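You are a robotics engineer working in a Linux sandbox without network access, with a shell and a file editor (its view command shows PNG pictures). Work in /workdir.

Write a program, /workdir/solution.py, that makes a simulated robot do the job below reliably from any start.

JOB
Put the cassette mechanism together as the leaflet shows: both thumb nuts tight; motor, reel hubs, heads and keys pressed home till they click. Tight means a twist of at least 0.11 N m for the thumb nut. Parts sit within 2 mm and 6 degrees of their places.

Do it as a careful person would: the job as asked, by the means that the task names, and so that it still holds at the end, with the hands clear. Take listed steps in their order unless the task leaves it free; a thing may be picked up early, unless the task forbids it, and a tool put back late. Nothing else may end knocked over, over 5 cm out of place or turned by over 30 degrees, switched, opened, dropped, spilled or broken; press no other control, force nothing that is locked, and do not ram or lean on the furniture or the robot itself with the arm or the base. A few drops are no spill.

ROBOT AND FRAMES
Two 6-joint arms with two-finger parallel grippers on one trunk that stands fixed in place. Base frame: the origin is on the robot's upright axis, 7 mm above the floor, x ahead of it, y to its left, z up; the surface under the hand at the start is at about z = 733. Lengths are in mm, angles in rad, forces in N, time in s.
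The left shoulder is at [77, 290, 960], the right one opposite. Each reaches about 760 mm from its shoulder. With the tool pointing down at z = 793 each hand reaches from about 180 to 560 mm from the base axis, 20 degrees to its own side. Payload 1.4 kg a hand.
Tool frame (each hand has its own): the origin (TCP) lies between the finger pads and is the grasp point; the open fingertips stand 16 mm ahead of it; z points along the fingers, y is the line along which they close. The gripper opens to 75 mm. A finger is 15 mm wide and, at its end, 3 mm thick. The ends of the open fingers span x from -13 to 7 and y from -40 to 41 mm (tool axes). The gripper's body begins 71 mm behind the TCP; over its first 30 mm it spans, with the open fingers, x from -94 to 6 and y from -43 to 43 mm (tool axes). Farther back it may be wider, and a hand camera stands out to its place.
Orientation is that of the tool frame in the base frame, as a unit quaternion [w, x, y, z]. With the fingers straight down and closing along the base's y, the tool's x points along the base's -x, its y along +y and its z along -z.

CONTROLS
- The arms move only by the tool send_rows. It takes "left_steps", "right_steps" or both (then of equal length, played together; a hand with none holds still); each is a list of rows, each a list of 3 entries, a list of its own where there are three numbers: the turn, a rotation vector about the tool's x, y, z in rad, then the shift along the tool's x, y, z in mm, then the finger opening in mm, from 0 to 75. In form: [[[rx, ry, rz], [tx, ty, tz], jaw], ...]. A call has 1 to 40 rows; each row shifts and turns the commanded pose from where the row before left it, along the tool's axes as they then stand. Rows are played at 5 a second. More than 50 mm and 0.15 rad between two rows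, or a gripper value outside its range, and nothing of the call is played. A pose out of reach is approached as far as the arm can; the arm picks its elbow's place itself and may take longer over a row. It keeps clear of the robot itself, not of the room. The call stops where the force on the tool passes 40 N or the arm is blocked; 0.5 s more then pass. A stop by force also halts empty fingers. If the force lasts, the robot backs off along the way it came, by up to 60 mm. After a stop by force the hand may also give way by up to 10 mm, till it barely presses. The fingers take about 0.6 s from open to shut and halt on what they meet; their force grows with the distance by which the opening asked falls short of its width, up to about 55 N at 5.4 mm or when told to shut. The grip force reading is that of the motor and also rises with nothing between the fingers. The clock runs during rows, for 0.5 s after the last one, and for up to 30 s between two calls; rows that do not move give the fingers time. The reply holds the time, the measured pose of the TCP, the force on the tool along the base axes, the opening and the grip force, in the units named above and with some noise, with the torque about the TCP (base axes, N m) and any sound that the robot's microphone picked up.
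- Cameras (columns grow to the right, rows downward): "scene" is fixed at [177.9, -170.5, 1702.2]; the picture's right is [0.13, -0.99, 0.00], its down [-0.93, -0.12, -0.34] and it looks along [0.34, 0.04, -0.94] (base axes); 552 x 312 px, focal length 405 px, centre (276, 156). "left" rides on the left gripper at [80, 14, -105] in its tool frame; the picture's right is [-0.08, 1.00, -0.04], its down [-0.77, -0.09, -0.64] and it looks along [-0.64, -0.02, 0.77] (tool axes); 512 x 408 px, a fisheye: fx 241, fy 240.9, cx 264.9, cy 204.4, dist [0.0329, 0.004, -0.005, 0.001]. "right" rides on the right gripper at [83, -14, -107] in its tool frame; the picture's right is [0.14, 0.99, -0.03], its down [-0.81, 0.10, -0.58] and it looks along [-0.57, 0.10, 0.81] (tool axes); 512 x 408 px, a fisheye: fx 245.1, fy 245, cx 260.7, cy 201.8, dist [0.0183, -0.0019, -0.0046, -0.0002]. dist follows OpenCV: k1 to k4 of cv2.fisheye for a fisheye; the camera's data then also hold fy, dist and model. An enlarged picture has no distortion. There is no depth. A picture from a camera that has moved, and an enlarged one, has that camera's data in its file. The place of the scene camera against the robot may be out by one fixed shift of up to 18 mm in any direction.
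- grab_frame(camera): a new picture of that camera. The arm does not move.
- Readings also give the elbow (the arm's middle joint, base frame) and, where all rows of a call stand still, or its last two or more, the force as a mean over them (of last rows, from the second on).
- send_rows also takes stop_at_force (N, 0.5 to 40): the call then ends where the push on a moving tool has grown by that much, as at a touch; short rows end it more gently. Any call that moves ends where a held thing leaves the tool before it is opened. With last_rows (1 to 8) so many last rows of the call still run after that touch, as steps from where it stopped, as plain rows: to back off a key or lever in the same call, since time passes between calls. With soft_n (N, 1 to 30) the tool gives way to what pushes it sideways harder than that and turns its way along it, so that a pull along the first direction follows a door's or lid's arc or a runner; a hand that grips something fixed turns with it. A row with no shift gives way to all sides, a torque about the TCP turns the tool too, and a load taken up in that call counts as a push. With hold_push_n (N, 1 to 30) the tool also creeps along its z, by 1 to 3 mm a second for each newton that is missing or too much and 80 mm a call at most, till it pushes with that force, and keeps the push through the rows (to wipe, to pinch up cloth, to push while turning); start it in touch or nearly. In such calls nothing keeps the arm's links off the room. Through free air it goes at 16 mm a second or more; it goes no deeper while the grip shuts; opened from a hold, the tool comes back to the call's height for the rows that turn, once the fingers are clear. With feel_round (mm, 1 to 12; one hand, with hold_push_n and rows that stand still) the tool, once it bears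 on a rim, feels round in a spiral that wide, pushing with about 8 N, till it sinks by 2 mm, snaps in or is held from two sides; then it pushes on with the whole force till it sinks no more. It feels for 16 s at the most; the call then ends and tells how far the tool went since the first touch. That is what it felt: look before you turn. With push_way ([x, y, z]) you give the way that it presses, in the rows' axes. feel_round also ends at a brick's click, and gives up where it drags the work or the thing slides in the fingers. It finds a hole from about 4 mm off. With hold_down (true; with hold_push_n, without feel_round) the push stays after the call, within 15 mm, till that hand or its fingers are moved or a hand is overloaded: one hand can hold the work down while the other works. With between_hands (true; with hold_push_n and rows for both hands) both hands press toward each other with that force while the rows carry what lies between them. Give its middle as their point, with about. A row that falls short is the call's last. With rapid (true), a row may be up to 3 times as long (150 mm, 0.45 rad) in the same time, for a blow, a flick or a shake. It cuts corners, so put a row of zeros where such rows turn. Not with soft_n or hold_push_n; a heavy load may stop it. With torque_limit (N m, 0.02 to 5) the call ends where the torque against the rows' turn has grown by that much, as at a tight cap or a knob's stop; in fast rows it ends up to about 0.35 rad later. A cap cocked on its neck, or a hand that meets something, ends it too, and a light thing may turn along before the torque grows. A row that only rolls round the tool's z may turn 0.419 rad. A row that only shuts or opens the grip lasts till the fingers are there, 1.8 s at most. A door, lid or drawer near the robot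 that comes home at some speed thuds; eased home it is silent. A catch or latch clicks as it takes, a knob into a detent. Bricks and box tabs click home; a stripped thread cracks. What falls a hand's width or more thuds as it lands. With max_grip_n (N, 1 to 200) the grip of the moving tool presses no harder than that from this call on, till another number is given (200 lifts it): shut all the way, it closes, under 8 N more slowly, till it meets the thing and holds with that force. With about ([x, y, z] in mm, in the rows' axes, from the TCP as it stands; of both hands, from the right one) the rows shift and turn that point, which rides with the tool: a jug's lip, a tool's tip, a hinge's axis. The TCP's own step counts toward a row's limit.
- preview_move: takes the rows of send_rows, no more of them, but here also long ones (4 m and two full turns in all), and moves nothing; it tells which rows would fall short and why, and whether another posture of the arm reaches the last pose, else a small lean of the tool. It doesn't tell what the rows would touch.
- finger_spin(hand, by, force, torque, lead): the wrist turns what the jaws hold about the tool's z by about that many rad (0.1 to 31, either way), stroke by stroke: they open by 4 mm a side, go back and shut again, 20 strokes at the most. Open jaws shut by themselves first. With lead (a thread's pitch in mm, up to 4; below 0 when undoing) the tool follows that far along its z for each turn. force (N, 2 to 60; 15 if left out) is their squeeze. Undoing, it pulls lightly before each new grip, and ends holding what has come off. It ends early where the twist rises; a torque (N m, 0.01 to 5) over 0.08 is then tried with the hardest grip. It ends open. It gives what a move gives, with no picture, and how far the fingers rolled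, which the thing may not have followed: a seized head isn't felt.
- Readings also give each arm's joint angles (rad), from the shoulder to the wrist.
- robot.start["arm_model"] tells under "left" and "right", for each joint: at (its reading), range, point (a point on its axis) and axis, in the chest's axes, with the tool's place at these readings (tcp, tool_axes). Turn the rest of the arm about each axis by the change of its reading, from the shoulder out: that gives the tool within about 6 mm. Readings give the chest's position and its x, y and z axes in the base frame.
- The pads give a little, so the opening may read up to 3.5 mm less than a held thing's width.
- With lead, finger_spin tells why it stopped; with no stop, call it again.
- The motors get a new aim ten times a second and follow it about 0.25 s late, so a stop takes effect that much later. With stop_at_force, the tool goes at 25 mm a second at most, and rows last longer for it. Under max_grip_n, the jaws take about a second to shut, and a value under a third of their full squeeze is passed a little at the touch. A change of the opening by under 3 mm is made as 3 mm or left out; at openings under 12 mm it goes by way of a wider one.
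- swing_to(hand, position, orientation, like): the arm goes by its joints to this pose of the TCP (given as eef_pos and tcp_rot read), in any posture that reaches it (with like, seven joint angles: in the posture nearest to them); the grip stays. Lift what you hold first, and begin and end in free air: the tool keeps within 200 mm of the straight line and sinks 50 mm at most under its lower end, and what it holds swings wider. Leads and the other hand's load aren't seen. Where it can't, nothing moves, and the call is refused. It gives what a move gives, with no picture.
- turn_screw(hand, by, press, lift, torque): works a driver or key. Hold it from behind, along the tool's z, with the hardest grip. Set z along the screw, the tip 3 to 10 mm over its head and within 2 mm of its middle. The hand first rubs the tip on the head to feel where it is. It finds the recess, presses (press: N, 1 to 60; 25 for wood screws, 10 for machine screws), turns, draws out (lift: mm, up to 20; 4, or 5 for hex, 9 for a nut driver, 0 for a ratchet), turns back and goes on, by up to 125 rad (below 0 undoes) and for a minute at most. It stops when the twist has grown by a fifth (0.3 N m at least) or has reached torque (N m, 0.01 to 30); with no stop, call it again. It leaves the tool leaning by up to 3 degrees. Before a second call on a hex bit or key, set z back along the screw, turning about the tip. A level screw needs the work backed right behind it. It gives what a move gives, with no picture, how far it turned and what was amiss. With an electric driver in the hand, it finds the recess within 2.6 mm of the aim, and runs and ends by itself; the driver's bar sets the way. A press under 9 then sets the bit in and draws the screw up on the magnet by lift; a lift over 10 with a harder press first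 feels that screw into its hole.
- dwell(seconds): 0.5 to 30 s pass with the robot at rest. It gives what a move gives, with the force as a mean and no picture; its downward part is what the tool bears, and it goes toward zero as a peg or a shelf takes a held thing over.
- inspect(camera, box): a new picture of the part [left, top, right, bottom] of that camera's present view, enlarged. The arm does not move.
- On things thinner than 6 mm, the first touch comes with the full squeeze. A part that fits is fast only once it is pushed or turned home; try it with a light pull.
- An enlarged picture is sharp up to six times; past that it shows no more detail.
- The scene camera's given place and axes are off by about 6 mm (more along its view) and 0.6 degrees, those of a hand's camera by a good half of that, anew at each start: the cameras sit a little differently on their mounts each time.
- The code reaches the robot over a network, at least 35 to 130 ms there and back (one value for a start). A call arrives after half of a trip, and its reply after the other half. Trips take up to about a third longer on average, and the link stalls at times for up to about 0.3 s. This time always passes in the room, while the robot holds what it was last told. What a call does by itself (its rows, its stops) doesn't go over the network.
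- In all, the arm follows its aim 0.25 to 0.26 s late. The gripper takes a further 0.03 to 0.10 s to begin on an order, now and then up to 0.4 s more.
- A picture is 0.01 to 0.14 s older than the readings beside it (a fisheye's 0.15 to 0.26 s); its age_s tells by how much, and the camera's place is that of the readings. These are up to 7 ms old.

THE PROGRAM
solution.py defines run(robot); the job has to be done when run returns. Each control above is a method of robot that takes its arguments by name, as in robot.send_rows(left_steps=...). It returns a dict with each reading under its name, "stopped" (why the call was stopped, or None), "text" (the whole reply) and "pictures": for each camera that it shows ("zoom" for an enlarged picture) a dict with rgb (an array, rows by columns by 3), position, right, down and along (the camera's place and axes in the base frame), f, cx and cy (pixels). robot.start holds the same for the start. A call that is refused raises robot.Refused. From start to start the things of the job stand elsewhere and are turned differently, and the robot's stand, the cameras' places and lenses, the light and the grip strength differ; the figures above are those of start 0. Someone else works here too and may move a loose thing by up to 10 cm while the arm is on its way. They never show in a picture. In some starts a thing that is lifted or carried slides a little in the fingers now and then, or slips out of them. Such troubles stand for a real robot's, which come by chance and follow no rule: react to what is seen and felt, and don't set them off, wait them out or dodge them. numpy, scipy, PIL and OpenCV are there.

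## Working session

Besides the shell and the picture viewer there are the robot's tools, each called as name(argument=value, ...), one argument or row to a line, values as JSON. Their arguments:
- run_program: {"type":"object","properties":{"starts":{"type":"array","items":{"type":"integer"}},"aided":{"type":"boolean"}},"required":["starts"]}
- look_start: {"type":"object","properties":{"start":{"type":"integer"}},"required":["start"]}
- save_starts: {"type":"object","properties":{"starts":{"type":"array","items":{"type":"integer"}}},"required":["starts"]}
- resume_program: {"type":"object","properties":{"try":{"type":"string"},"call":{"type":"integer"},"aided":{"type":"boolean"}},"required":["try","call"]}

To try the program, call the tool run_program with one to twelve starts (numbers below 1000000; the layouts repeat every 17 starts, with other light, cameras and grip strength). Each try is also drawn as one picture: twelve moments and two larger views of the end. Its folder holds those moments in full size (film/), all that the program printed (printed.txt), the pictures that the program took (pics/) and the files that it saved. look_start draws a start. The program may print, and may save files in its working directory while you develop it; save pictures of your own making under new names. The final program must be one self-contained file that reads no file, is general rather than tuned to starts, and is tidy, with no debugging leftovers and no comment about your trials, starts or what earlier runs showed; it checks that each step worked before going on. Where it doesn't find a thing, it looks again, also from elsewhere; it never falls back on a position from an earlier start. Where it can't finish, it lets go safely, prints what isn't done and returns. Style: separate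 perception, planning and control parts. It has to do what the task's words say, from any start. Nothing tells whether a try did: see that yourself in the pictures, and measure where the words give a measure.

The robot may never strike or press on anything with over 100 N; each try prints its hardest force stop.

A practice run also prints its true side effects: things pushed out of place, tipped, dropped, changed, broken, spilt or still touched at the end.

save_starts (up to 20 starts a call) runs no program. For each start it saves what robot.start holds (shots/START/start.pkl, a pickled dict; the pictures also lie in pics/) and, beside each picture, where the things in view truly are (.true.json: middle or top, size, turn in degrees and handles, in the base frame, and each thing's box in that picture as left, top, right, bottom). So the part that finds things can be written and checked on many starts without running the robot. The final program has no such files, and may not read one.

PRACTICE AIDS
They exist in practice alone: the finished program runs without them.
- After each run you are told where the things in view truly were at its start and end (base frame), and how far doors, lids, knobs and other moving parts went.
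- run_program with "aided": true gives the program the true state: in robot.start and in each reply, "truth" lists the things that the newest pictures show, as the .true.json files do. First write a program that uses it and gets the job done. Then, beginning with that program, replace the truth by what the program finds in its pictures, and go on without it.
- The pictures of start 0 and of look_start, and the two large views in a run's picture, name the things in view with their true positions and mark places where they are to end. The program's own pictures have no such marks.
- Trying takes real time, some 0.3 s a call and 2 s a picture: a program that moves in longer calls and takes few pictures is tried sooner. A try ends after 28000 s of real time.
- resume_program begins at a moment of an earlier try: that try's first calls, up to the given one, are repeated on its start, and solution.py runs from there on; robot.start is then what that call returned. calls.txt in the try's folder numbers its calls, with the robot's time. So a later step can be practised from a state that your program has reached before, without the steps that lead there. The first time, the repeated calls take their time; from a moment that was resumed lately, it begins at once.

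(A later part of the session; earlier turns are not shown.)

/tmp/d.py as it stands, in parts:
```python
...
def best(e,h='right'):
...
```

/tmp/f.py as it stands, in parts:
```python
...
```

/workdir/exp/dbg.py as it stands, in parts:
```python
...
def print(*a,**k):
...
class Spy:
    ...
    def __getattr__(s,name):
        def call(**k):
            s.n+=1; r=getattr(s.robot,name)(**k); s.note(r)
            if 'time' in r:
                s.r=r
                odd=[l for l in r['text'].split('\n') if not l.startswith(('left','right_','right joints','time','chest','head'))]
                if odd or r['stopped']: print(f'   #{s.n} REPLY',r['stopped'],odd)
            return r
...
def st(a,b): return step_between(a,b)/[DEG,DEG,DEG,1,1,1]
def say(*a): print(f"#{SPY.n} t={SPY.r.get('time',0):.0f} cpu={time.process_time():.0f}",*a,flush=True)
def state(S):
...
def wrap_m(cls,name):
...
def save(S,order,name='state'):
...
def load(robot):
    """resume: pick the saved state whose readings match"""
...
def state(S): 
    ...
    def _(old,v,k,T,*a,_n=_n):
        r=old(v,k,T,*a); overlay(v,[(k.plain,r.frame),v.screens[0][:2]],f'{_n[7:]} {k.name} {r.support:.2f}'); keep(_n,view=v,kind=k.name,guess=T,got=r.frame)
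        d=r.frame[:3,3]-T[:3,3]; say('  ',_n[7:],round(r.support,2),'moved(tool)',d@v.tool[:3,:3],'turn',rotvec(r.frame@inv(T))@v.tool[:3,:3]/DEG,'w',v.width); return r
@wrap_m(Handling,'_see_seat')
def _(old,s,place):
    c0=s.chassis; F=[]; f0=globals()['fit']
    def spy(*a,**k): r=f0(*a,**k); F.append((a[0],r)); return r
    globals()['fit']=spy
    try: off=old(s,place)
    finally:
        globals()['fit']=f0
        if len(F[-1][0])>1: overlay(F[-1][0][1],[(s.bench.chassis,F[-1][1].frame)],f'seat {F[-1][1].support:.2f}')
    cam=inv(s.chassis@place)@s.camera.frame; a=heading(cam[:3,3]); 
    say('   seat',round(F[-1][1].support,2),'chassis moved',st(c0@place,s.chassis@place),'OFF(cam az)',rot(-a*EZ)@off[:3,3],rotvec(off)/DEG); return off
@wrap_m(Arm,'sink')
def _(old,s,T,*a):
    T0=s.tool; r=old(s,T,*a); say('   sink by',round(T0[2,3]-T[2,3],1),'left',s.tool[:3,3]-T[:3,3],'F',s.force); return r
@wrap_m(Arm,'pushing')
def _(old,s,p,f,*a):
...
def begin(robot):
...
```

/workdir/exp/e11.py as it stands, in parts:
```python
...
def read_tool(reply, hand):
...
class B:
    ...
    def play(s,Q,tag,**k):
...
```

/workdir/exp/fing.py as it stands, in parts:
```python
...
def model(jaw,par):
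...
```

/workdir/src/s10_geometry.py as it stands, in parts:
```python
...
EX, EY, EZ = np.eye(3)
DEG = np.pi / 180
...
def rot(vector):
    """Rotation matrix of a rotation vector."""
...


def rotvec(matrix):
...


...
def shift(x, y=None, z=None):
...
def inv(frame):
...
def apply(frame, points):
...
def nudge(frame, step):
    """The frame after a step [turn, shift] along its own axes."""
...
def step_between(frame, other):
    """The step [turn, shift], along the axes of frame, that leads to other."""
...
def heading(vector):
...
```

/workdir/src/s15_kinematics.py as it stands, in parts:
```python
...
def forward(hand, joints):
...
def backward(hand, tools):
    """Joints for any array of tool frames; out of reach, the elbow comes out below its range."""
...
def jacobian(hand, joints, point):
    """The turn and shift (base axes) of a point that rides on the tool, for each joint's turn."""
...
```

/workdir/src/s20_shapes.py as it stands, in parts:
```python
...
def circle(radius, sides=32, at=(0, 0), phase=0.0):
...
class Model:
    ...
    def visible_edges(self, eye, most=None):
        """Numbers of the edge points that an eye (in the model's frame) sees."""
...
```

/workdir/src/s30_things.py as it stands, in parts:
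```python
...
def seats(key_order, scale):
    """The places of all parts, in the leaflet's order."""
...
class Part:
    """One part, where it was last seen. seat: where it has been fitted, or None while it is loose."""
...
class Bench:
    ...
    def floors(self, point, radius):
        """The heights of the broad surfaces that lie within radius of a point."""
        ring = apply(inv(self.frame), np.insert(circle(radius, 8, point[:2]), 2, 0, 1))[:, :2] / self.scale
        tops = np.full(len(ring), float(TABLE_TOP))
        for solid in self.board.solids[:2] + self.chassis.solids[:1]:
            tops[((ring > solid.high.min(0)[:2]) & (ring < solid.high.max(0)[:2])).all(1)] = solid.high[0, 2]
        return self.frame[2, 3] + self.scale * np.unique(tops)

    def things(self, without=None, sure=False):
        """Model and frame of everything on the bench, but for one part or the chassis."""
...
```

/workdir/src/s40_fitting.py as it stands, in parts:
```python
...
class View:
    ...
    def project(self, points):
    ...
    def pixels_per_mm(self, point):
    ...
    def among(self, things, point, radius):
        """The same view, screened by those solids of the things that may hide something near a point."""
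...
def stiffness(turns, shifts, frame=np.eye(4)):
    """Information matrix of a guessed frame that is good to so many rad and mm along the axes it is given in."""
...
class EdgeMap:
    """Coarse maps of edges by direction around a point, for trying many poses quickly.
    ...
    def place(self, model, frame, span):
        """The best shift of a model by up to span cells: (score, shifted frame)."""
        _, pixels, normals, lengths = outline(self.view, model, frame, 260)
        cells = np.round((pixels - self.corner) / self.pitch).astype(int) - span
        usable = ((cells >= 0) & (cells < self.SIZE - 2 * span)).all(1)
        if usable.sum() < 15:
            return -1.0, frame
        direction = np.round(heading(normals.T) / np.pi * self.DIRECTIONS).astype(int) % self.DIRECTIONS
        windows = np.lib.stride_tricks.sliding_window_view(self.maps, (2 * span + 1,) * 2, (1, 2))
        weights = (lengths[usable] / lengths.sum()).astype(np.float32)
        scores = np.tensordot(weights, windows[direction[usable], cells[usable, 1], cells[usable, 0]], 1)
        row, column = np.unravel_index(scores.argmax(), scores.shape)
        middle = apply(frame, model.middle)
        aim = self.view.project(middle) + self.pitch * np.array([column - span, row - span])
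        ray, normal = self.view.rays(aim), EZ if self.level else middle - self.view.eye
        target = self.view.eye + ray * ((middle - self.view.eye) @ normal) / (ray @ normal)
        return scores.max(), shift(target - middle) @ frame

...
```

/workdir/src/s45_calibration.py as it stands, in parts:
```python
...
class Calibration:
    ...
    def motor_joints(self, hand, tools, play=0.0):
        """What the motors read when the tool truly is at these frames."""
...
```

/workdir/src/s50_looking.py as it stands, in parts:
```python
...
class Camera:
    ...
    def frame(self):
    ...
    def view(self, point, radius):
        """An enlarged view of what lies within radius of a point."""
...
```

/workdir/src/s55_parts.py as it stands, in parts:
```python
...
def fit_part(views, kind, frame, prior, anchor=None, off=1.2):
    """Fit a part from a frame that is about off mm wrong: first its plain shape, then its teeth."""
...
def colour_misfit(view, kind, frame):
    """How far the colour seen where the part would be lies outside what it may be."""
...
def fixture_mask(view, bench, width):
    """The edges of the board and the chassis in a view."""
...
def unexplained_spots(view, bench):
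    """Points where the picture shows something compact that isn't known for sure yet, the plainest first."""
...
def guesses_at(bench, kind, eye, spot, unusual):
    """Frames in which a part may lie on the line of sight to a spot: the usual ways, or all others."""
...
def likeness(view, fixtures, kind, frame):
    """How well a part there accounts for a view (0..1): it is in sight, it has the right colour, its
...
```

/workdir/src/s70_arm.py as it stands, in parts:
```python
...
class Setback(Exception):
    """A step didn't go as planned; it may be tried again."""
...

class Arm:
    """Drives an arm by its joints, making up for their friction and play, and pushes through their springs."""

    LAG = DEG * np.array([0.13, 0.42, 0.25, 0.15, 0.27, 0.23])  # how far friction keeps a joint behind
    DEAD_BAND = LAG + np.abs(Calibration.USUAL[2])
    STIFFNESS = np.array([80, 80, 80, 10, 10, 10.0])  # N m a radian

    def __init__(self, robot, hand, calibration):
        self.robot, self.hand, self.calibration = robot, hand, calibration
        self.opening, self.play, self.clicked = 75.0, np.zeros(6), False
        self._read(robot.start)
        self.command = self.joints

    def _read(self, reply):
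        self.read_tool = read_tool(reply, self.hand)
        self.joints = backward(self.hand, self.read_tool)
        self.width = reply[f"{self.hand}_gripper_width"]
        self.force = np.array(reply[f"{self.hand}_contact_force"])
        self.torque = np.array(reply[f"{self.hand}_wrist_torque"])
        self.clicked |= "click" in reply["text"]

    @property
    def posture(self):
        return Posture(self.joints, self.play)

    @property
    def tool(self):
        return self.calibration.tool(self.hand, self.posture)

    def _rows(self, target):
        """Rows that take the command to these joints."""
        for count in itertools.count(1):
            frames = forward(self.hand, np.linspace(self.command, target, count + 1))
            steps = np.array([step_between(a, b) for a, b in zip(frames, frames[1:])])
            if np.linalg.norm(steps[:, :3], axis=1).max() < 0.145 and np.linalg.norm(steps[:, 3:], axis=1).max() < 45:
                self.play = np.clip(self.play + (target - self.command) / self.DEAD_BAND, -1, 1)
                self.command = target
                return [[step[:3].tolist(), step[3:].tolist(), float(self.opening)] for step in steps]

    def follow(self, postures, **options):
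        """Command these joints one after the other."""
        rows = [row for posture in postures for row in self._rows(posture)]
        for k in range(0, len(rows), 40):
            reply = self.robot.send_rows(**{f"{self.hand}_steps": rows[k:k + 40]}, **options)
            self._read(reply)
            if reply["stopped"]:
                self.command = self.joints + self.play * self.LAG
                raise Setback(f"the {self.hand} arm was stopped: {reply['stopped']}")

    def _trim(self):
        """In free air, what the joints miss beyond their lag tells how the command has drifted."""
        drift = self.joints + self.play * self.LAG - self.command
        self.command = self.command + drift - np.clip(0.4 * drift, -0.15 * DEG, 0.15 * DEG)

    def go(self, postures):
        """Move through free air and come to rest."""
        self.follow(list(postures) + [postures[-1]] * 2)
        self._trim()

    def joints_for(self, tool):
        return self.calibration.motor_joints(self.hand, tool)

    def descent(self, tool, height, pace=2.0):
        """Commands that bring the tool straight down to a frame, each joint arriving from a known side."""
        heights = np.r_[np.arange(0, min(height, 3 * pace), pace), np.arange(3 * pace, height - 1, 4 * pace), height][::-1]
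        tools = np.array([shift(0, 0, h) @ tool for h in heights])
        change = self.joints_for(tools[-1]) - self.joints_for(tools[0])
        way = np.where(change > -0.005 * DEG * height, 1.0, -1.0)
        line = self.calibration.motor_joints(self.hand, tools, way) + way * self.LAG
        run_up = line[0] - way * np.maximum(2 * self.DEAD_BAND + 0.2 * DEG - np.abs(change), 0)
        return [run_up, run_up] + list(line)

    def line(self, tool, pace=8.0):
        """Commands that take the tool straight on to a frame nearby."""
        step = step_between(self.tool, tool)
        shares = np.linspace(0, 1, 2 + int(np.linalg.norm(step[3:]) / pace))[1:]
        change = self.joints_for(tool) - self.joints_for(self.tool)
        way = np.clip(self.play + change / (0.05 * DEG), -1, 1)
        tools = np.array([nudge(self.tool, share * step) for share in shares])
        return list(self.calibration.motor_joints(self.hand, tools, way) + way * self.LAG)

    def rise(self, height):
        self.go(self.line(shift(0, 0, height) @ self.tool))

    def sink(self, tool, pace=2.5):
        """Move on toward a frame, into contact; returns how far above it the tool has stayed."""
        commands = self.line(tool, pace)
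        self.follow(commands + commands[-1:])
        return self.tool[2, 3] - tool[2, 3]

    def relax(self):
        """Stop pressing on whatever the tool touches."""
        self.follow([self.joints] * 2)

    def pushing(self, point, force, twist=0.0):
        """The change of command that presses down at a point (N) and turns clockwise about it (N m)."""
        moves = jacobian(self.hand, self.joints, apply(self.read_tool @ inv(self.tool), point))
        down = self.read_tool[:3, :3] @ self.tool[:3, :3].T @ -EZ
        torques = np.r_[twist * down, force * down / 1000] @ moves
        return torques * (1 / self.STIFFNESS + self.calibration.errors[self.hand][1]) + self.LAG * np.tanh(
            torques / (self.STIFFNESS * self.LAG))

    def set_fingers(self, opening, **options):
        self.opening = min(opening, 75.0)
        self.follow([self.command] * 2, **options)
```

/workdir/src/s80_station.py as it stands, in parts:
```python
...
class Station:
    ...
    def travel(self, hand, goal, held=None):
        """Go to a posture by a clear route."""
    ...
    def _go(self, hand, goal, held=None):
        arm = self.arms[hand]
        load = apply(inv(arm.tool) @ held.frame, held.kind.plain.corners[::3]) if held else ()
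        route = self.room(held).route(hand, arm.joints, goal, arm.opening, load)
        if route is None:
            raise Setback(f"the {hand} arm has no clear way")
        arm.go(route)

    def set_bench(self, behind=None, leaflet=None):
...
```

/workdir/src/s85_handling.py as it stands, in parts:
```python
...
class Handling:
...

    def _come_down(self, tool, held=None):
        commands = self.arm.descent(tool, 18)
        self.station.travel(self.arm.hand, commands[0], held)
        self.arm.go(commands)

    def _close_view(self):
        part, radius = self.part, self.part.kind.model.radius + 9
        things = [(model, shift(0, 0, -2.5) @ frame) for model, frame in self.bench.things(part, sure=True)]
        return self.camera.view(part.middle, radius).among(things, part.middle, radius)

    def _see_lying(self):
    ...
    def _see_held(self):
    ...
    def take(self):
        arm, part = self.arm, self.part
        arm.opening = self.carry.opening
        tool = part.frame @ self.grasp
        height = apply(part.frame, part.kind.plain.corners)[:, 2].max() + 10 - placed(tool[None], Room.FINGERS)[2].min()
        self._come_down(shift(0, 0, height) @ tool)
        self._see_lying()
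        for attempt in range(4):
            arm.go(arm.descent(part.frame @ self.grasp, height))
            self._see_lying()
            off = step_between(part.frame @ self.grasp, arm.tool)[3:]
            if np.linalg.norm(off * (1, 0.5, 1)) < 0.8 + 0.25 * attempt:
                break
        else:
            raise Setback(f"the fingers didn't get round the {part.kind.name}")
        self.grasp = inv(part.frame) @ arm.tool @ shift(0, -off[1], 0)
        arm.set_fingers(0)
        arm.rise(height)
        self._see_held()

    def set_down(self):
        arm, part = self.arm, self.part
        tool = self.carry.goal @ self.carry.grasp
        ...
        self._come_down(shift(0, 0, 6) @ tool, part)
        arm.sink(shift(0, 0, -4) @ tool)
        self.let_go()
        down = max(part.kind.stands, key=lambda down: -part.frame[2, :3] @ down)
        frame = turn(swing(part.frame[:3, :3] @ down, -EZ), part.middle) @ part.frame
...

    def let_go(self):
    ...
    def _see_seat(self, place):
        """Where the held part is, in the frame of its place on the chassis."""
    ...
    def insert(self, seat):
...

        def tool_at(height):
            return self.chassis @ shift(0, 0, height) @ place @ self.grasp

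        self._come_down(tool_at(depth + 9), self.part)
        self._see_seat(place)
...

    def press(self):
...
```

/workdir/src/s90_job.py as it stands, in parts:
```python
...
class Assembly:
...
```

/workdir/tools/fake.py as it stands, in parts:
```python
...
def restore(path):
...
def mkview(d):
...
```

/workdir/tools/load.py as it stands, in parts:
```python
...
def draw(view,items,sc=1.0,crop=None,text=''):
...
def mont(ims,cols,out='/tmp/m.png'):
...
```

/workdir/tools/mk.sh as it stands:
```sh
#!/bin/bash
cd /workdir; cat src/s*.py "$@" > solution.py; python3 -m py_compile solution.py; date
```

View /tmp/m.png

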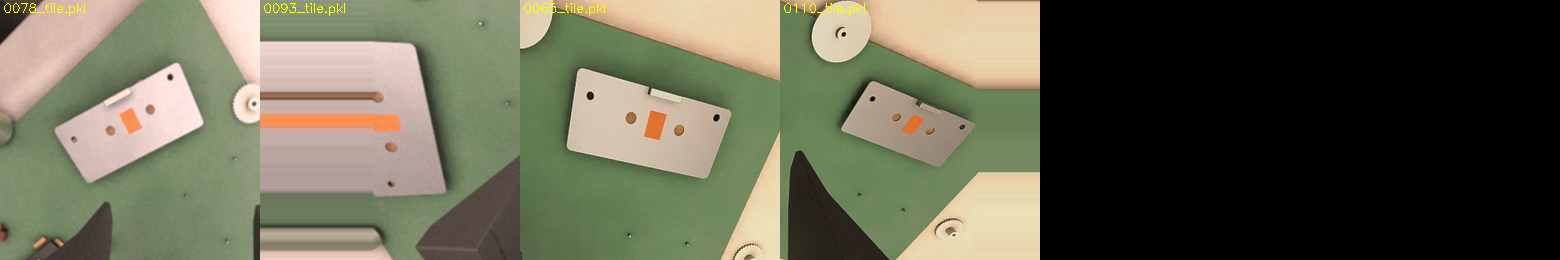

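```bash
cd /workdir && cat > /tmp/f2.py <<'EOF'
exec(open('/workdir/tools/fake.py').read())
ims=[]
for run,f in (('runs/016_start4','0078'),('runs/016_start12','0065')):
    c,b,d=restore(run+'/state.pkl'); t=d['truth']['deck plate'][0]; print(run,t['centre'],apply(inv(b.frame),t['centre'])/b.scale)
    D=pickle.load(open(f'{run}/dump/{f}_tile.pkl','rb')); v=mkview(D['view']); b.parts=[Part(b.kinds[n],T,1) for n,T in D['parts']]
    sp=unexplained_spots(v,b); s=min(sp,key=lambda s:np.linalg.norm(s-t['centre'])); k=b.kinds['deck plate']
    v=v.among(b.things(sure=True),s,45); fx=fixture_mask(v,b,2+2*v.pixels_per_mm(s)); print(b.floors(s,k.model.radius+8))
    E=EdgeMap(v,s,2.2)
    for sc,T in E.best(k.plain,guesses_at(b,k,v.eye,s,False),13,4):
        r=fit_part([v],k,T,stiffness((.03,.03,.2),(6,6,2),T),off=5.5); l=likeness(v,fx,k,r.frame)
        print(round(sc,2),T[:3,3],heading(T[:3,0])/DEG,r.frame[:3,3],round(r.support,2),round(l,2),colour_misfit(v,k,r.frame))
        ims.append(draw(v,[(k.plain,r.frame)],1.5,(v.project(s),330)))
mont(ims,4)
EOF
python3 /tmp/f2.py
```

```text
runs/016_start4 [303.0, 221.0, 754.0] [-225.74 -136.36    8.28]
[729.  737.9]
0.67 [294.45 215.09 729.  ] -175.00000000000003 [294.45 215.09 729.  ] 0.0 0.0 0.0
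0.67 [293.63 221.17 729.  ] -170.0 [293.63 221.17 729.  ] 0.0 0.0 0.0
0.65 [296.9  224.08 737.9 ] 85.0 [295.53 225.05 741.42] 0.63 0.38 0.0
0.65 [312.41 235.44 729.  ] -85.00000000000001 [313.72 235.36 729.01] 0.77 0.0 0.0
runs/016_start12 [324.0, 87.0, 765.0] [-214.96 -145.47    7.2 ]
[742.6  750.93]
0.7 [320.82  94.19 750.93] 85.0 [319.78  91.78 750.99] 0.61 0.34 0.0
0.64 [329.83  85.64 750.93] -95.0 [328.52  85.4  751.65] 0.48 0.24 0.0
0.62 [318.78  70.88 742.6 ] -5.000000000000008 [322.52  70.42 742.54] 0.34 0.0 0.0
0.6 [322.07  69.78 742.6 ] 4.999999999999999 [322.    70.18 742.61] 0.25 0.0 0.0
```

View /tmp/m.png

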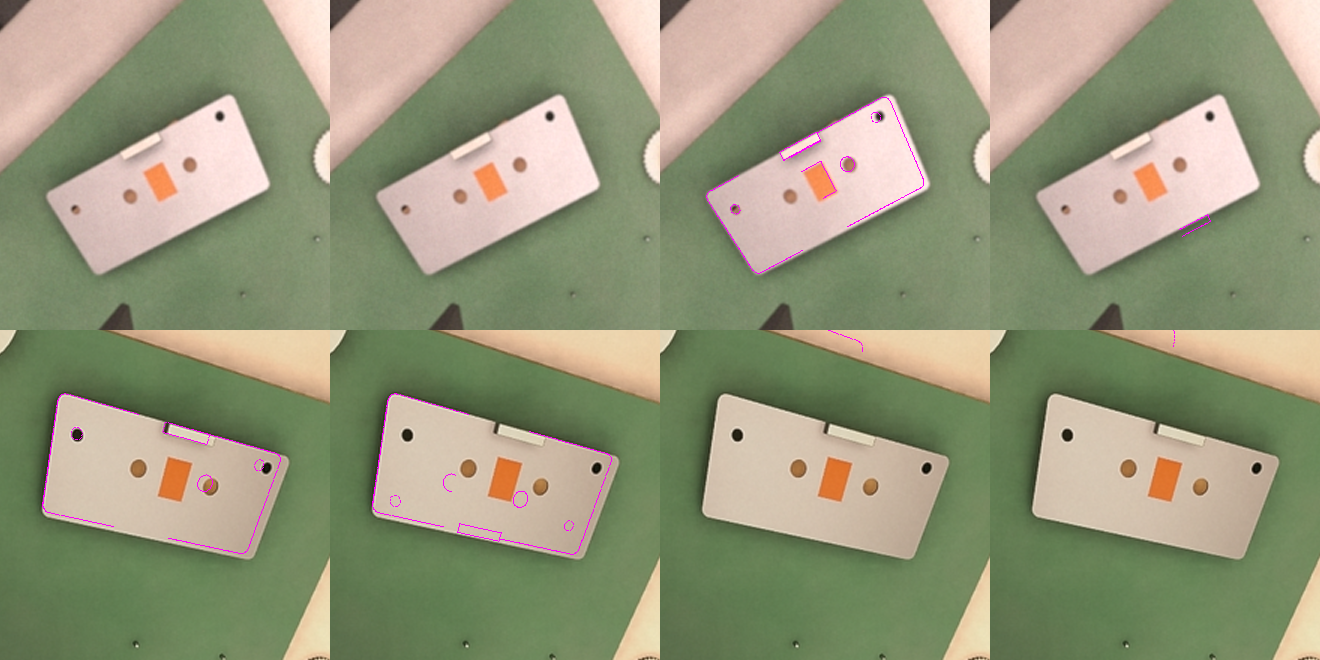

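```bash
cd /workdir && python3 - <<'EOF'
import re
def sub(f,a,b):
    s=open(f).read(); assert s.count(a)==1,(f,a,s.count(a)); open(f,'w').write(s.replace(a,b))
sub('src/s30_things.py','''        ring = apply(inv(self.frame), np.insert(circle(radius, 8, point[:2]), 2, 0, 1))[:, :2] / self.scale
''','''        middle = apply(inv(self.frame), point)[:2]
        ring = np.vstack([circle(share * radius, 8, middle) for share in (0.2, 1)]) / self.scale
''')
sub('src/s40_fitting.py','''        weights = (lengths[usable] / lengths.sum()).astype(np.float32)
''','''        in_sight = len(pixels) / len(model.visible_edges(apply(inv(frame), self.view.eye), 260))
        weights = (min(1, 2 * in_sight) * lengths[usable] / lengths.sum()).astype(np.float32)
''')
EOF
cat > tools/sub.py <<'EOF'
import glob
def sub(f,a,b):
    f=glob.glob(f'/workdir/src/s{f}*')[0] if isinstance(f,int) else f
    s=open(f).read(); assert s.count(a)==1,(f,a,s.count(a)); open(f,'w').write(s.replace(a,b))
def between(f,a,b,new):
    """replace from a up to (not including) b; b None = end"""
    f=glob.glob(f'/workdir/src/s{f}*')[0] if isinstance(f,int) else f
    s=open(f).read(); assert s.count(a)==1,(f,a,s.count(a)); i=s.index(a); j=s.index(b,i+1) if b else len(s); open(f,'w').write(s[:i]+new+s[j:])
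EOF
python3 /tmp/f.py runs/016_start4 runs/016_start12 | grep -v 'False False'; cat src/s60_planning.py
```

```text
runs/016_start4 [303.0, 221.0, 754.0] 0
0078_tile.pkl [-13.  13. -13.] [ True] True 0.9308790676071853
0078_tile.pkl [ -8. -17. -13.] [ True] True 0.9308099434288692
0093_tile.pkl [-12. -20. -13.] [False] True 0.6103905493875061
0093_tile.pkl [-11.  24. -13.] [False] True None
runs/016_start12 [324.0, 87.0, 765.0] 0
0065_tile.pkl [-11.   1. -11.] [ True] True 0.9649206079656586
0065_tile.pkl [ -1.  27. -11.] [ True] True None
0065_tile.pkl [  6.   3. -11.] [ True] True 0.9649332084389701
0110_tile.pkl [-24.  -1. -11.] [ True] True 0.8335582481199021
# =====================================================================================
# PLANNING: free room, routes and places to look from
# =====================================================================================

PLATFORM = loft(oblong(240, 860, (50, 0)), 790, 870, "black")  # the plate that carries the arms


def finger_points():
    """Points on the shut fingers in the tool's frame; the last column tells how each moves as they open."""
    points = []
    for z in np.r_[np.arange(16, -12, -3.5), np.arange(-12, -40, -4.5)]:
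        back, inner, outer = (np.interp(-z, -FINGER[:, 0], FINGER[:, k]) for k in (1, 2, 3))
        across = np.linspace(back, FINGER_FRONT, 5)
        section = [(x, outer) for x in across] + [(x, inner) for x in (across if z > 15 else across[::4])]
        points += [(x, side * y, z, 1, side / 2) for x, y in section for side in (1, -1)]
    return np.array(points, np.float32)


def body_points(camera):
    """Points on the gripper's body, the wrist and the camera, in the same form."""
    points = [(x, y, z) for x in np.linspace(-94, 6, 6) for y in np.linspace(-43, 43, 5) for z in (-71, -101)
              if x in (-94, 6) or abs(y) == 43]
    points += [(x, y, z) for x, y in circle(38, 6, (-44, 0)) for z in (-135, -170, -205)]
    points += [camera + corner for corner in itertools.product((-11, 11), repeat=3)]
    points += [camera + (x, 0, -12) for x in (-30, -55)]
    return np.c_[points, np.ones(len(points)), np.zeros(len(points))].astype(np.float32)


def placed(frames, points, openings=0.0):
    """Such points for an array of frames, as x, y and z arrays."""
    columns = np.concatenate([frames[:, :3], frames[:, :3, 1:2] * np.reshape(openings, (-1, 1, 1))], 2)
    return np.swapaxes(columns.astype(np.float32), 0, 1) @ points.T


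class Room:
    """Maps of how high things stand, each thing widened by a tight, an easy or a wide margin."""

    CORNER, SIZE = np.array([40, -760]), (960, 1520)
    FINGERS = finger_points()

    def __init__(self, bench, calibration, without=None):
        self.bench, self.calibration = bench, calibration
        self.bodies = {hand: body_points(calibration.mount(hand)[:3, 3]) for hand in SIDES}
        solids = [moved(solid, frame * (model.scale, model.scale, model.scale, 1))
                  for model, frame in bench.things(without) for solid in model.solids]
        self.heights = np.full(self.SIZE, bench.table_top, np.float32)
        self._paint(self.heights, solids + self._leaflet_steps())
        self.tight, self.easy = (cv2.dilate(self.heights, cv2.getStructuringElement(cv2.MORPH_ELLIPSE, (n, n)))
                                 for n in (3, 7))
        self.wide = self.heights.copy()
        self._paint(self.wide, [PLATFORM])
        self.wide = cv2.dilate(self.wide, np.ones((21, 21), np.uint8))
        self.transit = np.maximum(self.wide, np.float32(bench.board_top + 24))

    def _leaflet_steps(self):
        """The leaning leaflet as a stair that stands a little before it, with its prop behind."""
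        frame, (width, height) = self.bench.leaflet.frame, LEAFLET_SIZE * self.bench.leaflet.scale + 16
        strips = [moved(loft(oblong(width, 6, (0, y)), -4, 3, "white"), frame) for y in np.arange(3, height, 6)]
        return strips + [strips[-1]._replace(low=strips[-1].low + 80 * unit(frame[:3, 1] * (1, 1, 0)))]

    def _paint(self, heights, solids):
        for corners in sorted((np.vstack([s.low, s.high]) for s in solids), key=lambda c: c[:, 2].max()):
            hull = cv2.convexHull(np.round((corners[:, 1::-1] - self.CORNER[::-1]) * 16).astype(np.int32))
            cv2.fillConvexPoly(heights, hull, float(corners[:, 2].max()), shift=4)

    def level(self, heights, x, y):
        rows = np.clip(x - np.float32(self.CORNER[0] - 0.5), 0, self.SIZE[0] - 1).astype(np.int32)
        columns = np.clip(y - np.float32(self.CORNER[1] - 0.5), 0, self.SIZE[1] - 1).astype(np.int32)
        return heights.ravel()[rows * self.SIZE[1] + columns]

    def clearance(self, heights, tools, points, openings=0.0):
        """For each tool frame, the least height of the points over a map."""
        openings, least = np.broadcast_to(openings, len(tools)), [np.zeros(0)]
        for k in range(0, len(tools), 1500):
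            x, y, z = placed(tools[k:k + 1500], points, openings[k:k + 1500])
            least.append((z - self.level(heights, x, y)).min(1))
        return np.concatenate(least)

    def roomy(self, tools, widths):
        """Whether the fingers can open generously there."""
        return self.clearance(self.easy, tools, self.FINGERS, widths + EASY_GAP) > TIP_CLEARANCE

    def pose_costs(self, hand, tools, widths):
        """How awkward it is to come straight down to each tool frame; inf where it can't be done."""
        shape = tools.shape[:-2]
        tools, widths = tools.reshape(-1, 4, 4), np.broadcast_to(widths, shape).ravel()
        costs = np.zeros(len(tools))
        left = np.flatnonzero((tools[:, 2, 2] < -0.5) & (tools[:, 1, 3] * SIDES[hand] > -230))
        left = left[self.clearance(self.tight, tools[left], self.FINGERS[:20], widths[left] + TIGHT_GAP) > TIP_CLEARANCE]
        for rise in (0, 45):
            room = joint_room(self.calibration.motor_joints(hand, shift(0, 0, rise) @ tools[left]))
            costs[left] += 0.06 / np.maximum(room, 0.02)
            left = left[room > 0.03]
        body = self.clearance(self.wide, tools[left], self.bodies[hand])
        costs[left] += 5 / np.maximum(body, 3)
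        left = left[body > 4]
        left = left[self.clearance(self.tight, tools[left], self.FINGERS, widths[left] + TIGHT_GAP) > TIP_CLEARANCE]
        result = np.full(len(tools), np.inf)
        result[left] = costs[left] + 3 * (1 + tools[left, 2, 2]) + 1.5 * ~self.roomy(tools[left], widths[left])
        return result.reshape(shape)

    def passable(self, hand, corners, points, opening):
        """Whether the arm keeps clear on straight joint moves through these postures."""
        joints = np.vstack([np.linspace(a, b, 2 + int(np.abs(b - a).max() / 0.02)) for a, b in zip(corners, corners[1:])])
        tools = self.calibration.tool(hand, Posture(joints, 0.0))
        clear = self.clearance(self.transit, tools, points, opening)
        gone = np.r_[0, np.cumsum(np.linalg.norm(np.diff(tools[:, :2, 3], axis=0), axis=1))]
        needed = np.minimum(np.minimum(clear[0] + 0.7 * gone, clear[-1] + 0.7 * (gone[-1] - gone)) - 3, 14)
        return (clear > needed).all()

    def route(self, hand, start, goal, opening, load=()):
        """Postures to go through from start to goal; load: the corners of what is held, in the tool's frame."""
        points = np.vstack([self.FINGERS[::3], self.bodies[hand]] + [np.r_[corner, 1, 0] for corner in load])
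        ends = forward(hand, np.array([start, goal]))
        inward = unit((ARM_BASE[hand] - ends[:, :3, 3]) * (1, 1, 0))
        for rise, retreat in ((0, 0), (20, 0), (40, 0), (70, 0), (40, 50), (70, 90), (120, 0), (120, 90), (190, 0), (190, 130)):
            raised = ends.copy()
            raised[:, 2, 3] = np.maximum(ends[:, 2, 3], ends[:, 2, 3].min() + rise)
            raised[:, :3, 3] += inward * np.clip(ends[:, :1, 3] - 400, 0, retreat)
            vias = list(np.clip(backward(hand, raised), JOINT_LOW + 0.02, JOINT_HIGH - 0.02))
            halfway = (vias[0] + vias[1]) / 2
            for middle in ([], [halfway + (0, -0.1, 0.08, 0, 0, 0)], [halfway + (0, -0.3, 0.3, 0, 0, 0)]):
                corners = [start, vias[0], *middle, vias[1], goal]
                if joint_room(np.array(corners[1:-1])).min() > 0 and self.passable(hand, corners, points, opening):
                    return corners[1:]
        return None

    def free_spots(self, count):
        """Points spread over the bare board, within easy reach of an arm."""
        bare = (np.abs(self.heights - self.bench.board_top) < 0.5).astype(np.uint8)
        space = cv2.distanceTransform(bare, cv2.DIST_L2, 3)[::8, ::8]
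        spots = np.argwhere(space > 26) * 8 + self.CORNER
        reach = np.array([np.linalg.norm(spots - base[:2], axis=1) for base in ARM_BASE.values()])
        worth = np.minimum(space[space > 26], 80) - 0.1 * reach.max(0) - np.maximum(reach.min(0) - 480, 0)
        worth -= np.maximum(260 - spots[:, 0], 0)
        chosen, apart = [], np.full(len(spots), 90.0)
        for _ in range(min(count, len(spots))):
            chosen.append(spots[np.argmax(worth + 1.5 * apart)])
            apart = np.minimum(apart, np.linalg.norm(spots - chosen[-1], axis=1))
        return [np.r_[spot, self.bench.board_top] for spot in chosen]

    def lies_free(self, kind, frame):
        """Whether a part would touch nothing but the board there."""
        low, high = kind.plain.corners.min(0), kind.plain.corners.max(0)
        grid = np.stack(np.meshgrid(*[np.linspace(a, b, 2 + int((b - a) / 14)) for a, b in zip(low, high)]), -1)
        x, y, _ = apply(frame, grid.reshape(-1, 3)).T
        return np.abs(self.level(self.wide, x, y) - self.bench.board_top).max() < 0.5


class Lookouts:
    """A stock of safe postures above the bench, from which to choose where a hand's camera looks from."""

    BEST_SIGHT = unit([0, -0.35, 1])  # in the camera's frame, clear of the fingers

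    def __init__(self, hand, room):
        draw = np.random.default_rng(1).uniform
        count = 12000
        joints = draw((-1.5, -0.6, 0.7, 0, -0.7, -1.7), (1.5, 1.3, 2.6, 0, 0.7, 1.7), (count, 6))
        joints[:, 3] = np.pi - draw(-0.3, 1.1, count) - joints[:, 1] - joints[:, 2]
        tools = room.calibration.tool(hand, Posture(joints, 0.0))
        height, aside = tools[:, 2, 3] - room.bench.board_top, tools[:, 1, 3] * SIDES[hand]
        good = np.flatnonzero((joint_room(joints) > 0.1) & (height < 260) & (aside > -120) & (aside < 470)
                              & (tools[:, 0, 3] > 220))
        points = np.vstack([room.FINGERS[::3], room.bodies[hand]])
        good = good[room.clearance(cv2.dilate(room.transit, np.ones((51, 51), np.uint8)), tools[good], points, 75) > 45]
        self.joints, self.cameras = joints[good], tools[good] @ room.calibration.mount(hand)

    def sight(self, points):
        """For each lookout and point: its distance, the sine of the view's slope, its angle off the best line."""
        rays = np.reshape(points, (1, -1, 3)) - self.cameras[:, None, :3, 3]
        distance = np.linalg.norm(rays, axis=2)
        along = (rays * (self.cameras[:, None, :3, :3] @ self.BEST_SIGHT)).sum(2) / distance
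        return distance, -rays[..., 2] / distance, np.arccos(np.clip(along, -1, 1))

    def costs(self, point, distance, steepness=0.75):
        """How poorly each lookout shows a point from about that far, and at least that steeply."""
        away, slope, off = (column[:, 0] for column in self.sight(point))
        return (np.log(away / distance) / 0.25) ** 2 + (off / 0.3) ** 4 + (np.maximum(steepness - slope, 0) / 0.12) ** 2


# =====================================================================================
# PLANNING: how to take a part, and where to
# =====================================================================================

EASY_GAP, TIGHT_GAP = 10.0, 4.5  # how much wider than a part the fingers open
TIP_CLEARANCE = 0.8
REGRASP_COST = 6.0

# grasp: the tool in the part's frame; goal: the part's frame where it is let go, or None for its seat.
Carry = namedtuple("Carry", "hand grasp width opening goal cost")


class Grasps:
    """The ways to hold a kind of part, by grip and side, by angle round the closing line, and by place on the pads."""

    STEP = 10 * DEG
    ON_PAD = np.array([(x, 0, 16 - depth) for x in (-4.5, -2, 0.5, 3) for depth in (-1, 0.5, 2, 3.5, 5)])

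    def __init__(self, kind):
        frames, costs, widths = [], [], []
        for grip, side in itertools.product(kind.grips, (1, -1)):
            if kind.round and grip.axis == 1 and side < 0:
                continue
            closing = side * np.eye(3)[grip.axis]
            along = np.array([rot(angle * closing) @ (EX if grip.axis == 2 else -EZ)
                              for angle in np.arange(0, 2 * np.pi - 1e-6, self.STEP)])
            rotations = np.stack([np.cross(closing, along), np.broadcast_to(closing, along.shape), along], -1)
            tools = np.array([[pose(r, grip.middle - r @ place) for place in self.ON_PAD] for r in rotations])
            frames.append(tools)
            costs.append(self._costs(grip, tools))
            widths.append(np.full(tools.shape[:2], grip.size[grip.axis]))
        self.frames, self.costs, self.widths = np.array(frames), np.array(costs), np.array(widths)

    @staticmethod
    def _costs(grip, tools):
        """Grasps cost the more, the less of the grip's faces the pads cover."""
        spread = np.array(list(itertools.product(np.linspace(-0.45, 0.45, 10), repeat=2)))
        face = grip.middle + np.insert(spread, grip.axis, 0, 1) * grip.size
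        x, _, z = np.moveaxis((face - tools[..., None, :3, 3]) @ tools[..., :3, :3], -1, 0)
        covered = np.clip(np.minimum(np.minimum(15.5 - z, FINGER_FRONT - x), x + 8.5) / 2, 0, 1).mean(-1)
        extent = np.linalg.norm(np.delete(grip.size, grip.axis)) * covered ** (0.7 if grip.size.min() > 2 else 1)
        costs = np.where(extent > 0.7, 10 / np.maximum(extent, 0.7), np.inf)
        if grip.flanged:
            lowest = placed(tools.reshape(-1, 4, 4), Room.FINGERS)[2].min(1).reshape(costs.shape)
            costs[lowest < grip.middle[2] - grip.size[2] / 2 + TIP_CLEARANCE] = np.inf
        return costs


class CarryPlanner:
    """Finds the next carry on a part's cheapest way to its seat, by way of the board where needed."""

    def __init__(self, room, kind, seat_frame):
        self.room, self.kind, self.grasps = room, kind, Grasps(kind)
        self.to_seat = self._holding(seat_frame[None])[0][0]
        self.stops = None

    def _holding(self, frames):
        """Cost, by frame, hand and grasp, of holding the part there; and as which of its twins."""
        usable = np.isfinite(self.grasps.costs)
        costs = np.full((len(frames), len(SIDES)) + usable.shape, np.inf, np.float32)
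        twins = np.zeros(costs.shape, np.uint8)
        batch = max(1, 48 // len(self.kind.twins))
        for k in range(0, len(frames), batch):
            tools = (frames[k:k + batch, None] @ self.kind.twins)[:, :, None] @ self.grasps.frames[usable]
            for h, hand in enumerate(SIDES):
                each = self.room.pose_costs(hand, tools, self.grasps.widths[usable])
                costs[k:k + batch, h][:, usable], twins[k:k + batch, h][:, usable] = each.min(1), each.argmin(1)
        return costs, twins

    def _survey_stops(self):
        """For each hand and grasp, the best way to set the part down so that it gets to its seat later."""
        kind = self.kind
        frames = np.array([frame for spot in self.room.free_spots(10) for down in kind.stands
                           for yaw in np.arange(0, 360, 360 if kind.round and down[2] else 60 if kind.round else 20)
                           for frame in [kind.resting(down, yaw * DEG, spot)] if self.room.lies_free(kind, frame)])
        frames = frames.reshape(-1, 4, 4)
        holding, twins = self._holding(frames)
        setting, leans = holding.copy(), np.zeros(holding.shape, np.int8)
        most = int(kind.lean * DEG / Grasps.STEP + 0.01)
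        for lean in range(-most, most + 1):
            askew = np.roll(holding, -lean, 3) + np.float32(0.5 * abs(lean) ** 1.4)
            leans[askew < setting], setting = lean, np.minimum(setting, askew)
        onward, totals = self.to_seat, setting
        for _ in range(3):
            worth = (holding + (self.grasps.costs + onward).astype(np.float32)).min((1, 2, 3, 4), keepdims=True)
            totals = setting + worth + REGRASP_COST
            onward = np.minimum(self.to_seat, totals.min(0, initial=np.inf))
        self.stops = frames, twins, leans, totals

    def plan(self, frame, avoid=()):
        """The best carry from where the part lies, or None; avoid: (hand, tool frame) of picks that failed."""
        taking, twins = (array[0] for array in self._holding(frame[None]))
        grasps = self.kind.twins[twins] @ self.grasps.frames
        taking = taking + self.grasps.costs
        for hand, tool in avoid:
            h = list(SIDES).index(hand)
            taking[h] += 4 * (np.abs((frame @ grasps[h] - tool)[..., :3, :3]).max((-1, -2)) < 0.3)
        totals = taking + self.to_seat
        if totals.min() > 2.2 * REGRASP_COST:
            if self.stops is None:
                self._survey_stops()
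            totals = np.minimum(totals, taking + self.stops[3].min(0, initial=np.inf))
        best = np.unravel_index(totals.argmin(), totals.shape)
        if not np.isfinite(totals[best]):
            return None
        width = self.grasps.widths[best[1:]]
        gap = EASY_GAP if self.room.roomy((frame @ grasps[best])[None], width)[0] else TIGHT_GAP
        goal = None if taking[best] + self.to_seat[best] <= totals[best] else self._stop(*best) @ inv(grasps[best])
        return Carry(list(SIDES)[best[0]], grasps[best], width, width + gap, goal, totals[best])

    def _stop(self, hand, grip, angle, place):
        """The tool's frame where a part held like this is best let go."""
        frames, twins, leans, totals = self.stops
        stop = totals[:, hand, grip, angle, place].argmin()
        angle = (angle + int(leans[stop, hand, grip, angle, place])) % totals.shape[3]
        return frames[stop] @ self.kind.twins[twins[stop, hand, grip, angle, place]] @ self.grasps.frames[grip, angle, place]
```

```bash
cd /workdir && python3 - <<'EOF'
exec(open('tools/sub.py').read())
between(70,'class Arm:',None,'''class Arm:
    """Drives an arm by its joints. They stick, slip and give, so moves are trimmed by how the last ones
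    ended, and pushes go through their springs."""

    LAG = DEG * np.array([0.13, 0.42, 0.25, 0.15, 0.27, 0.23])  # how far friction keeps a joint behind
    TRAIL = 3.5  # and the tool, as it goes up or down
    STIFFNESS = np.array([80, 80, 80, 10, 10, 10.0])  # N m a radian

    def __init__(self, robot, hand, calibration):
        self.robot, self.hand, self.calibration = robot, hand, calibration
        self.opening, self.play, self.clicked = 75.0, np.zeros(6), False
        self._read(robot.start)
        self.command = self.joints

    def _read(self, reply):
        self.read_tool = read_tool(reply, self.hand)
        self.joints = backward(self.hand, self.read_tool)
        self.width = reply[f"{self.hand}_gripper_width"]
        self.force = np.array(reply[f"{self.hand}_contact_force"])
        self.torque = np.array(reply[f"{self.hand}_wrist_torque"])
        self.clicked |= "click" in reply["text"]

    @property
    def posture(self):
        return Posture(self.joints, self.play)

    @property
    def tool(self):
        return self.calibration.tool(self.hand, self.posture)

    @property
    def aim(self):
        """Where the command would have the tool."""
        return self.calibration.tool(self.hand, Posture(self.command, 0.0))

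    def joints_for(self, tool):
        return self.calibration.motor_joints(self.hand, tool)

    def _rows(self, target):
        """Rows that take the command to these joints."""
        for count in itertools.count(1):
            frames = forward(self.hand, np.linspace(self.command, target, count + 1))
            steps = np.array([step_between(a, b) for a, b in zip(frames, frames[1:])])
            if np.linalg.norm(steps[:, :3], axis=1).max() < 0.145 and np.linalg.norm(steps[:, 3:], axis=1).max() < 45:
                self.play = np.clip(self.play + (target - self.command) / (self.LAG + 0.1 * DEG), -1, 1)
                self.command = target
                return [[step[:3].tolist(), step[3:].tolist(), float(self.opening)] for step in steps]

    def follow(self, postures, **options):
        """Command these joints one after the other."""
        rows = [row for posture in postures for row in self._rows(posture)]
        for k in range(0, len(rows), 40):
            reply = self.robot.send_rows(**{f"{self.hand}_steps": rows[k:k + 40]}, **options)
            self._read(reply)
            if reply["stopped"] or "out of reach" in reply["text"]:
                self.command = self.joints
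                raise Setback(f"the {self.hand} arm was stopped: {reply['stopped'] or 'out of reach'}")

    def go(self, postures):
        """Follow the postures and come to rest."""
        self.follow([*postures, postures[-1]])

    def line(self, start, end, pace=3.0):
        """Commands that lead straight from one tool frame to another."""
        step = step_between(start, end)
        shares = np.linspace(0, 1, 2 + int(np.linalg.norm(step[3:]) / pace))[1:]
        return self.joints_for(np.array([nudge(start, share * step) for share in shares]))

    def descend(self, tool, height, beyond=0.0):
        """Go up to a height over a frame and come straight down to it, or press on beyond it.
        On the way the first joint comes from one side, which takes up its play."""
        top = shift(0, 0, height + self.TRAIL) @ tool
        down = self.line(top, shift(0, 0, -beyond - self.TRAIL) @ tool)
        down[:3, 0] += DEG * np.array([0.55, 0.35, 0.15])
        self.go([*self.line(self.aim, top, 20), self.joints_for(top), *down])

    def trim(self, tool, share):
        """Take a share of how far the tool is off a frame to be an error of all commands."""
        off = self.joints_for(self.tool) - self.joints_for(tool)
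        self.command = self.command + share * off

    def sink(self, depth):
        self.go(self.line(self.aim, shift(0, 0, -depth) @ self.aim))

    def rise(self, height):
        self.go(self.line(self.aim, shift(0, 0, height + self.TRAIL) @ self.tool, 6))

    def relax(self):
        """Stop pressing on whatever the tool touches."""
        self.go([(self.command + self.joints) / 2, self.joints])

    def pushing(self, point, force, twist=0.0):
        """The change of command that presses down at a point (N) and turns clockwise about it (N m)."""
        moves = jacobian(self.hand, self.joints, apply(self.read_tool @ inv(self.tool), point))
        down = self.read_tool[:3, :3] @ self.tool[:3, :3].T @ -EZ
        torques = np.r_[twist * down, force * down / 1000] @ moves
        return torques * (1 / self.STIFFNESS + self.calibration.errors[self.hand][1]) + self.LAG * np.tanh(
            torques / (self.STIFFNESS * self.LAG))

    def set_fingers(self, opening, **options):
        self.opening = min(opening, 75.0)
        self.follow([self.command] * 2, **options)


''')
sub(80,"        arm.go(route)\n","        arm.go(route + [goal])\n")
between(85,'    def _come_down','    def _close_view','''    def _come_down(self, tool, held=None):
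        arm = self.arm
        self.station.travel(arm.hand, arm.joints_for(shift(0, 0, 18) @ tool), held)
        arm.descend(tool, 15)
        arm.trim(tool, 0.8)

''')
between(85,'        for attempt in range(4):','    def set_down','''        for attempt in range(8):
            leeway = np.array([0.8, 1.5, 0.8]) * (1 + 0.15 * attempt)
            arm.descend(part.frame @ self.grasp, height)
            arm.trim(part.frame @ self.grasp, 0.5)
            if np.linalg.norm(self._miss() / leeway) < 1.5:
                self._see_lying()
                if np.linalg.norm(self._miss() / leeway) < 1:
                    break
        else:
            raise Setback(f"the fingers didn't get round the {part.kind.name}")
        arm.set_fingers(0)
        self.grasp = inv(part.frame) @ arm.tool @ shift(-self._miss() * EY)
        arm.rise(height)
        self._see_held()

    def _miss(self):
        """How far the tool is off the grasp, along its axes."""
        return step_between(self.part.frame @ self.grasp, self.arm.tool)[3:]

''')
sub(85,"        arm.sink(shift(0, 0, -4) @ tool)\n","        arm.sink(10)\n")
between(85,'        self._come_down(tool_at(depth + 9)','        self.let_go()\n        self.part.frame, self','''        self._come_down(tool_at(depth + 7), self.part)
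        self._see_seat(place)
        for attempt in range(12):
            rim = tool_at(depth)
            arm.descend(rim, 10, 7)
            arm.trim(shift((rim - arm.tool)[:3, 3] * (1, 1, 0)) @ arm.tool, 0.5)
            off = self._see_seat(place)
            if off[2, 3] < depth - 2.5:
                break
            if seat.hold != "loose" and np.linalg.norm(off[:2, 3]) < 1:
                break
        else:
            raise Setback(f"the {self.part.kind.name} didn't find its seat")
        if seat.hold == "click":
            self.press()
        elif seat.hold == "loose":
            arm.sink(off[2, 3] + 4)
        self._see_seat(place)
        arm.relax()
        self._see_seat(place)
''')
D='exp/dbg.py'
sub(D,"if not l.startswith(('left','right_','right joints','time','chest','head'))","if not l.startswith(('left_','left joints','right_','right joints','time','chest','head'))")
between(D,"@wrap_m(Arm,'sink')","@wrap_m(Arm,'pushing')",'''@wrap_m(Arm,'descend')
def _(old,s,T,*a):
    old(s,T,*a); say('   descend',np.round(a),'err',s.tool[:3,3]-T[:3,3],'F',s.force)
@wrap_m(Arm,'set_fingers')
def _(old,s,o,**k):
    T=s.tool; old(s,o,**k); say('   fingers',round(o,1),'->',s.width,'moved',s.tool[:3,3]-T[:3,3])
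''')
sub(D,"    d=r.frame[:3,3]-T[:3,3]; say(","    d=r.frame[:3,3]-T[:3,3]\n        if 'lying' in _n or np.abs(st(T,r.frame)).max()>.4: say(")
sub(D,"'w',v.width); return r","'w',v.width)\n        return r")
sub(D,"'chassis moved',st(c0@place,s.chassis@place),'OFF(cam az)'","'ch',st(c0@place,s.chassis@place)[3:].round(1),'OFF'")
sub(D,"rot(-a*EZ)@off[:3,3],rotvec(off)/DEG)","rot(-a*EZ)@off[:3,3],(rotvec(off)/DEG).round(1))")
EOF
cat > exp/e9.py <<'EOF'
def run(robot):
    S,order=begin(robot); A=Assembly(S)
    for k,seat in enumerate(seats(order,S.bench.scale)[:8]):
        if k<sum(p.seat is not None for p in S.bench.parts): continue
        try: A.fit(seat)
        except Exception as e: say(traceback.format_exc()); return
        save(S,order,f'seat{k}')
EOF
tools/mk.sh exp/dbg.py exp/e9.py
```

```text
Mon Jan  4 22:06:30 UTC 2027
```

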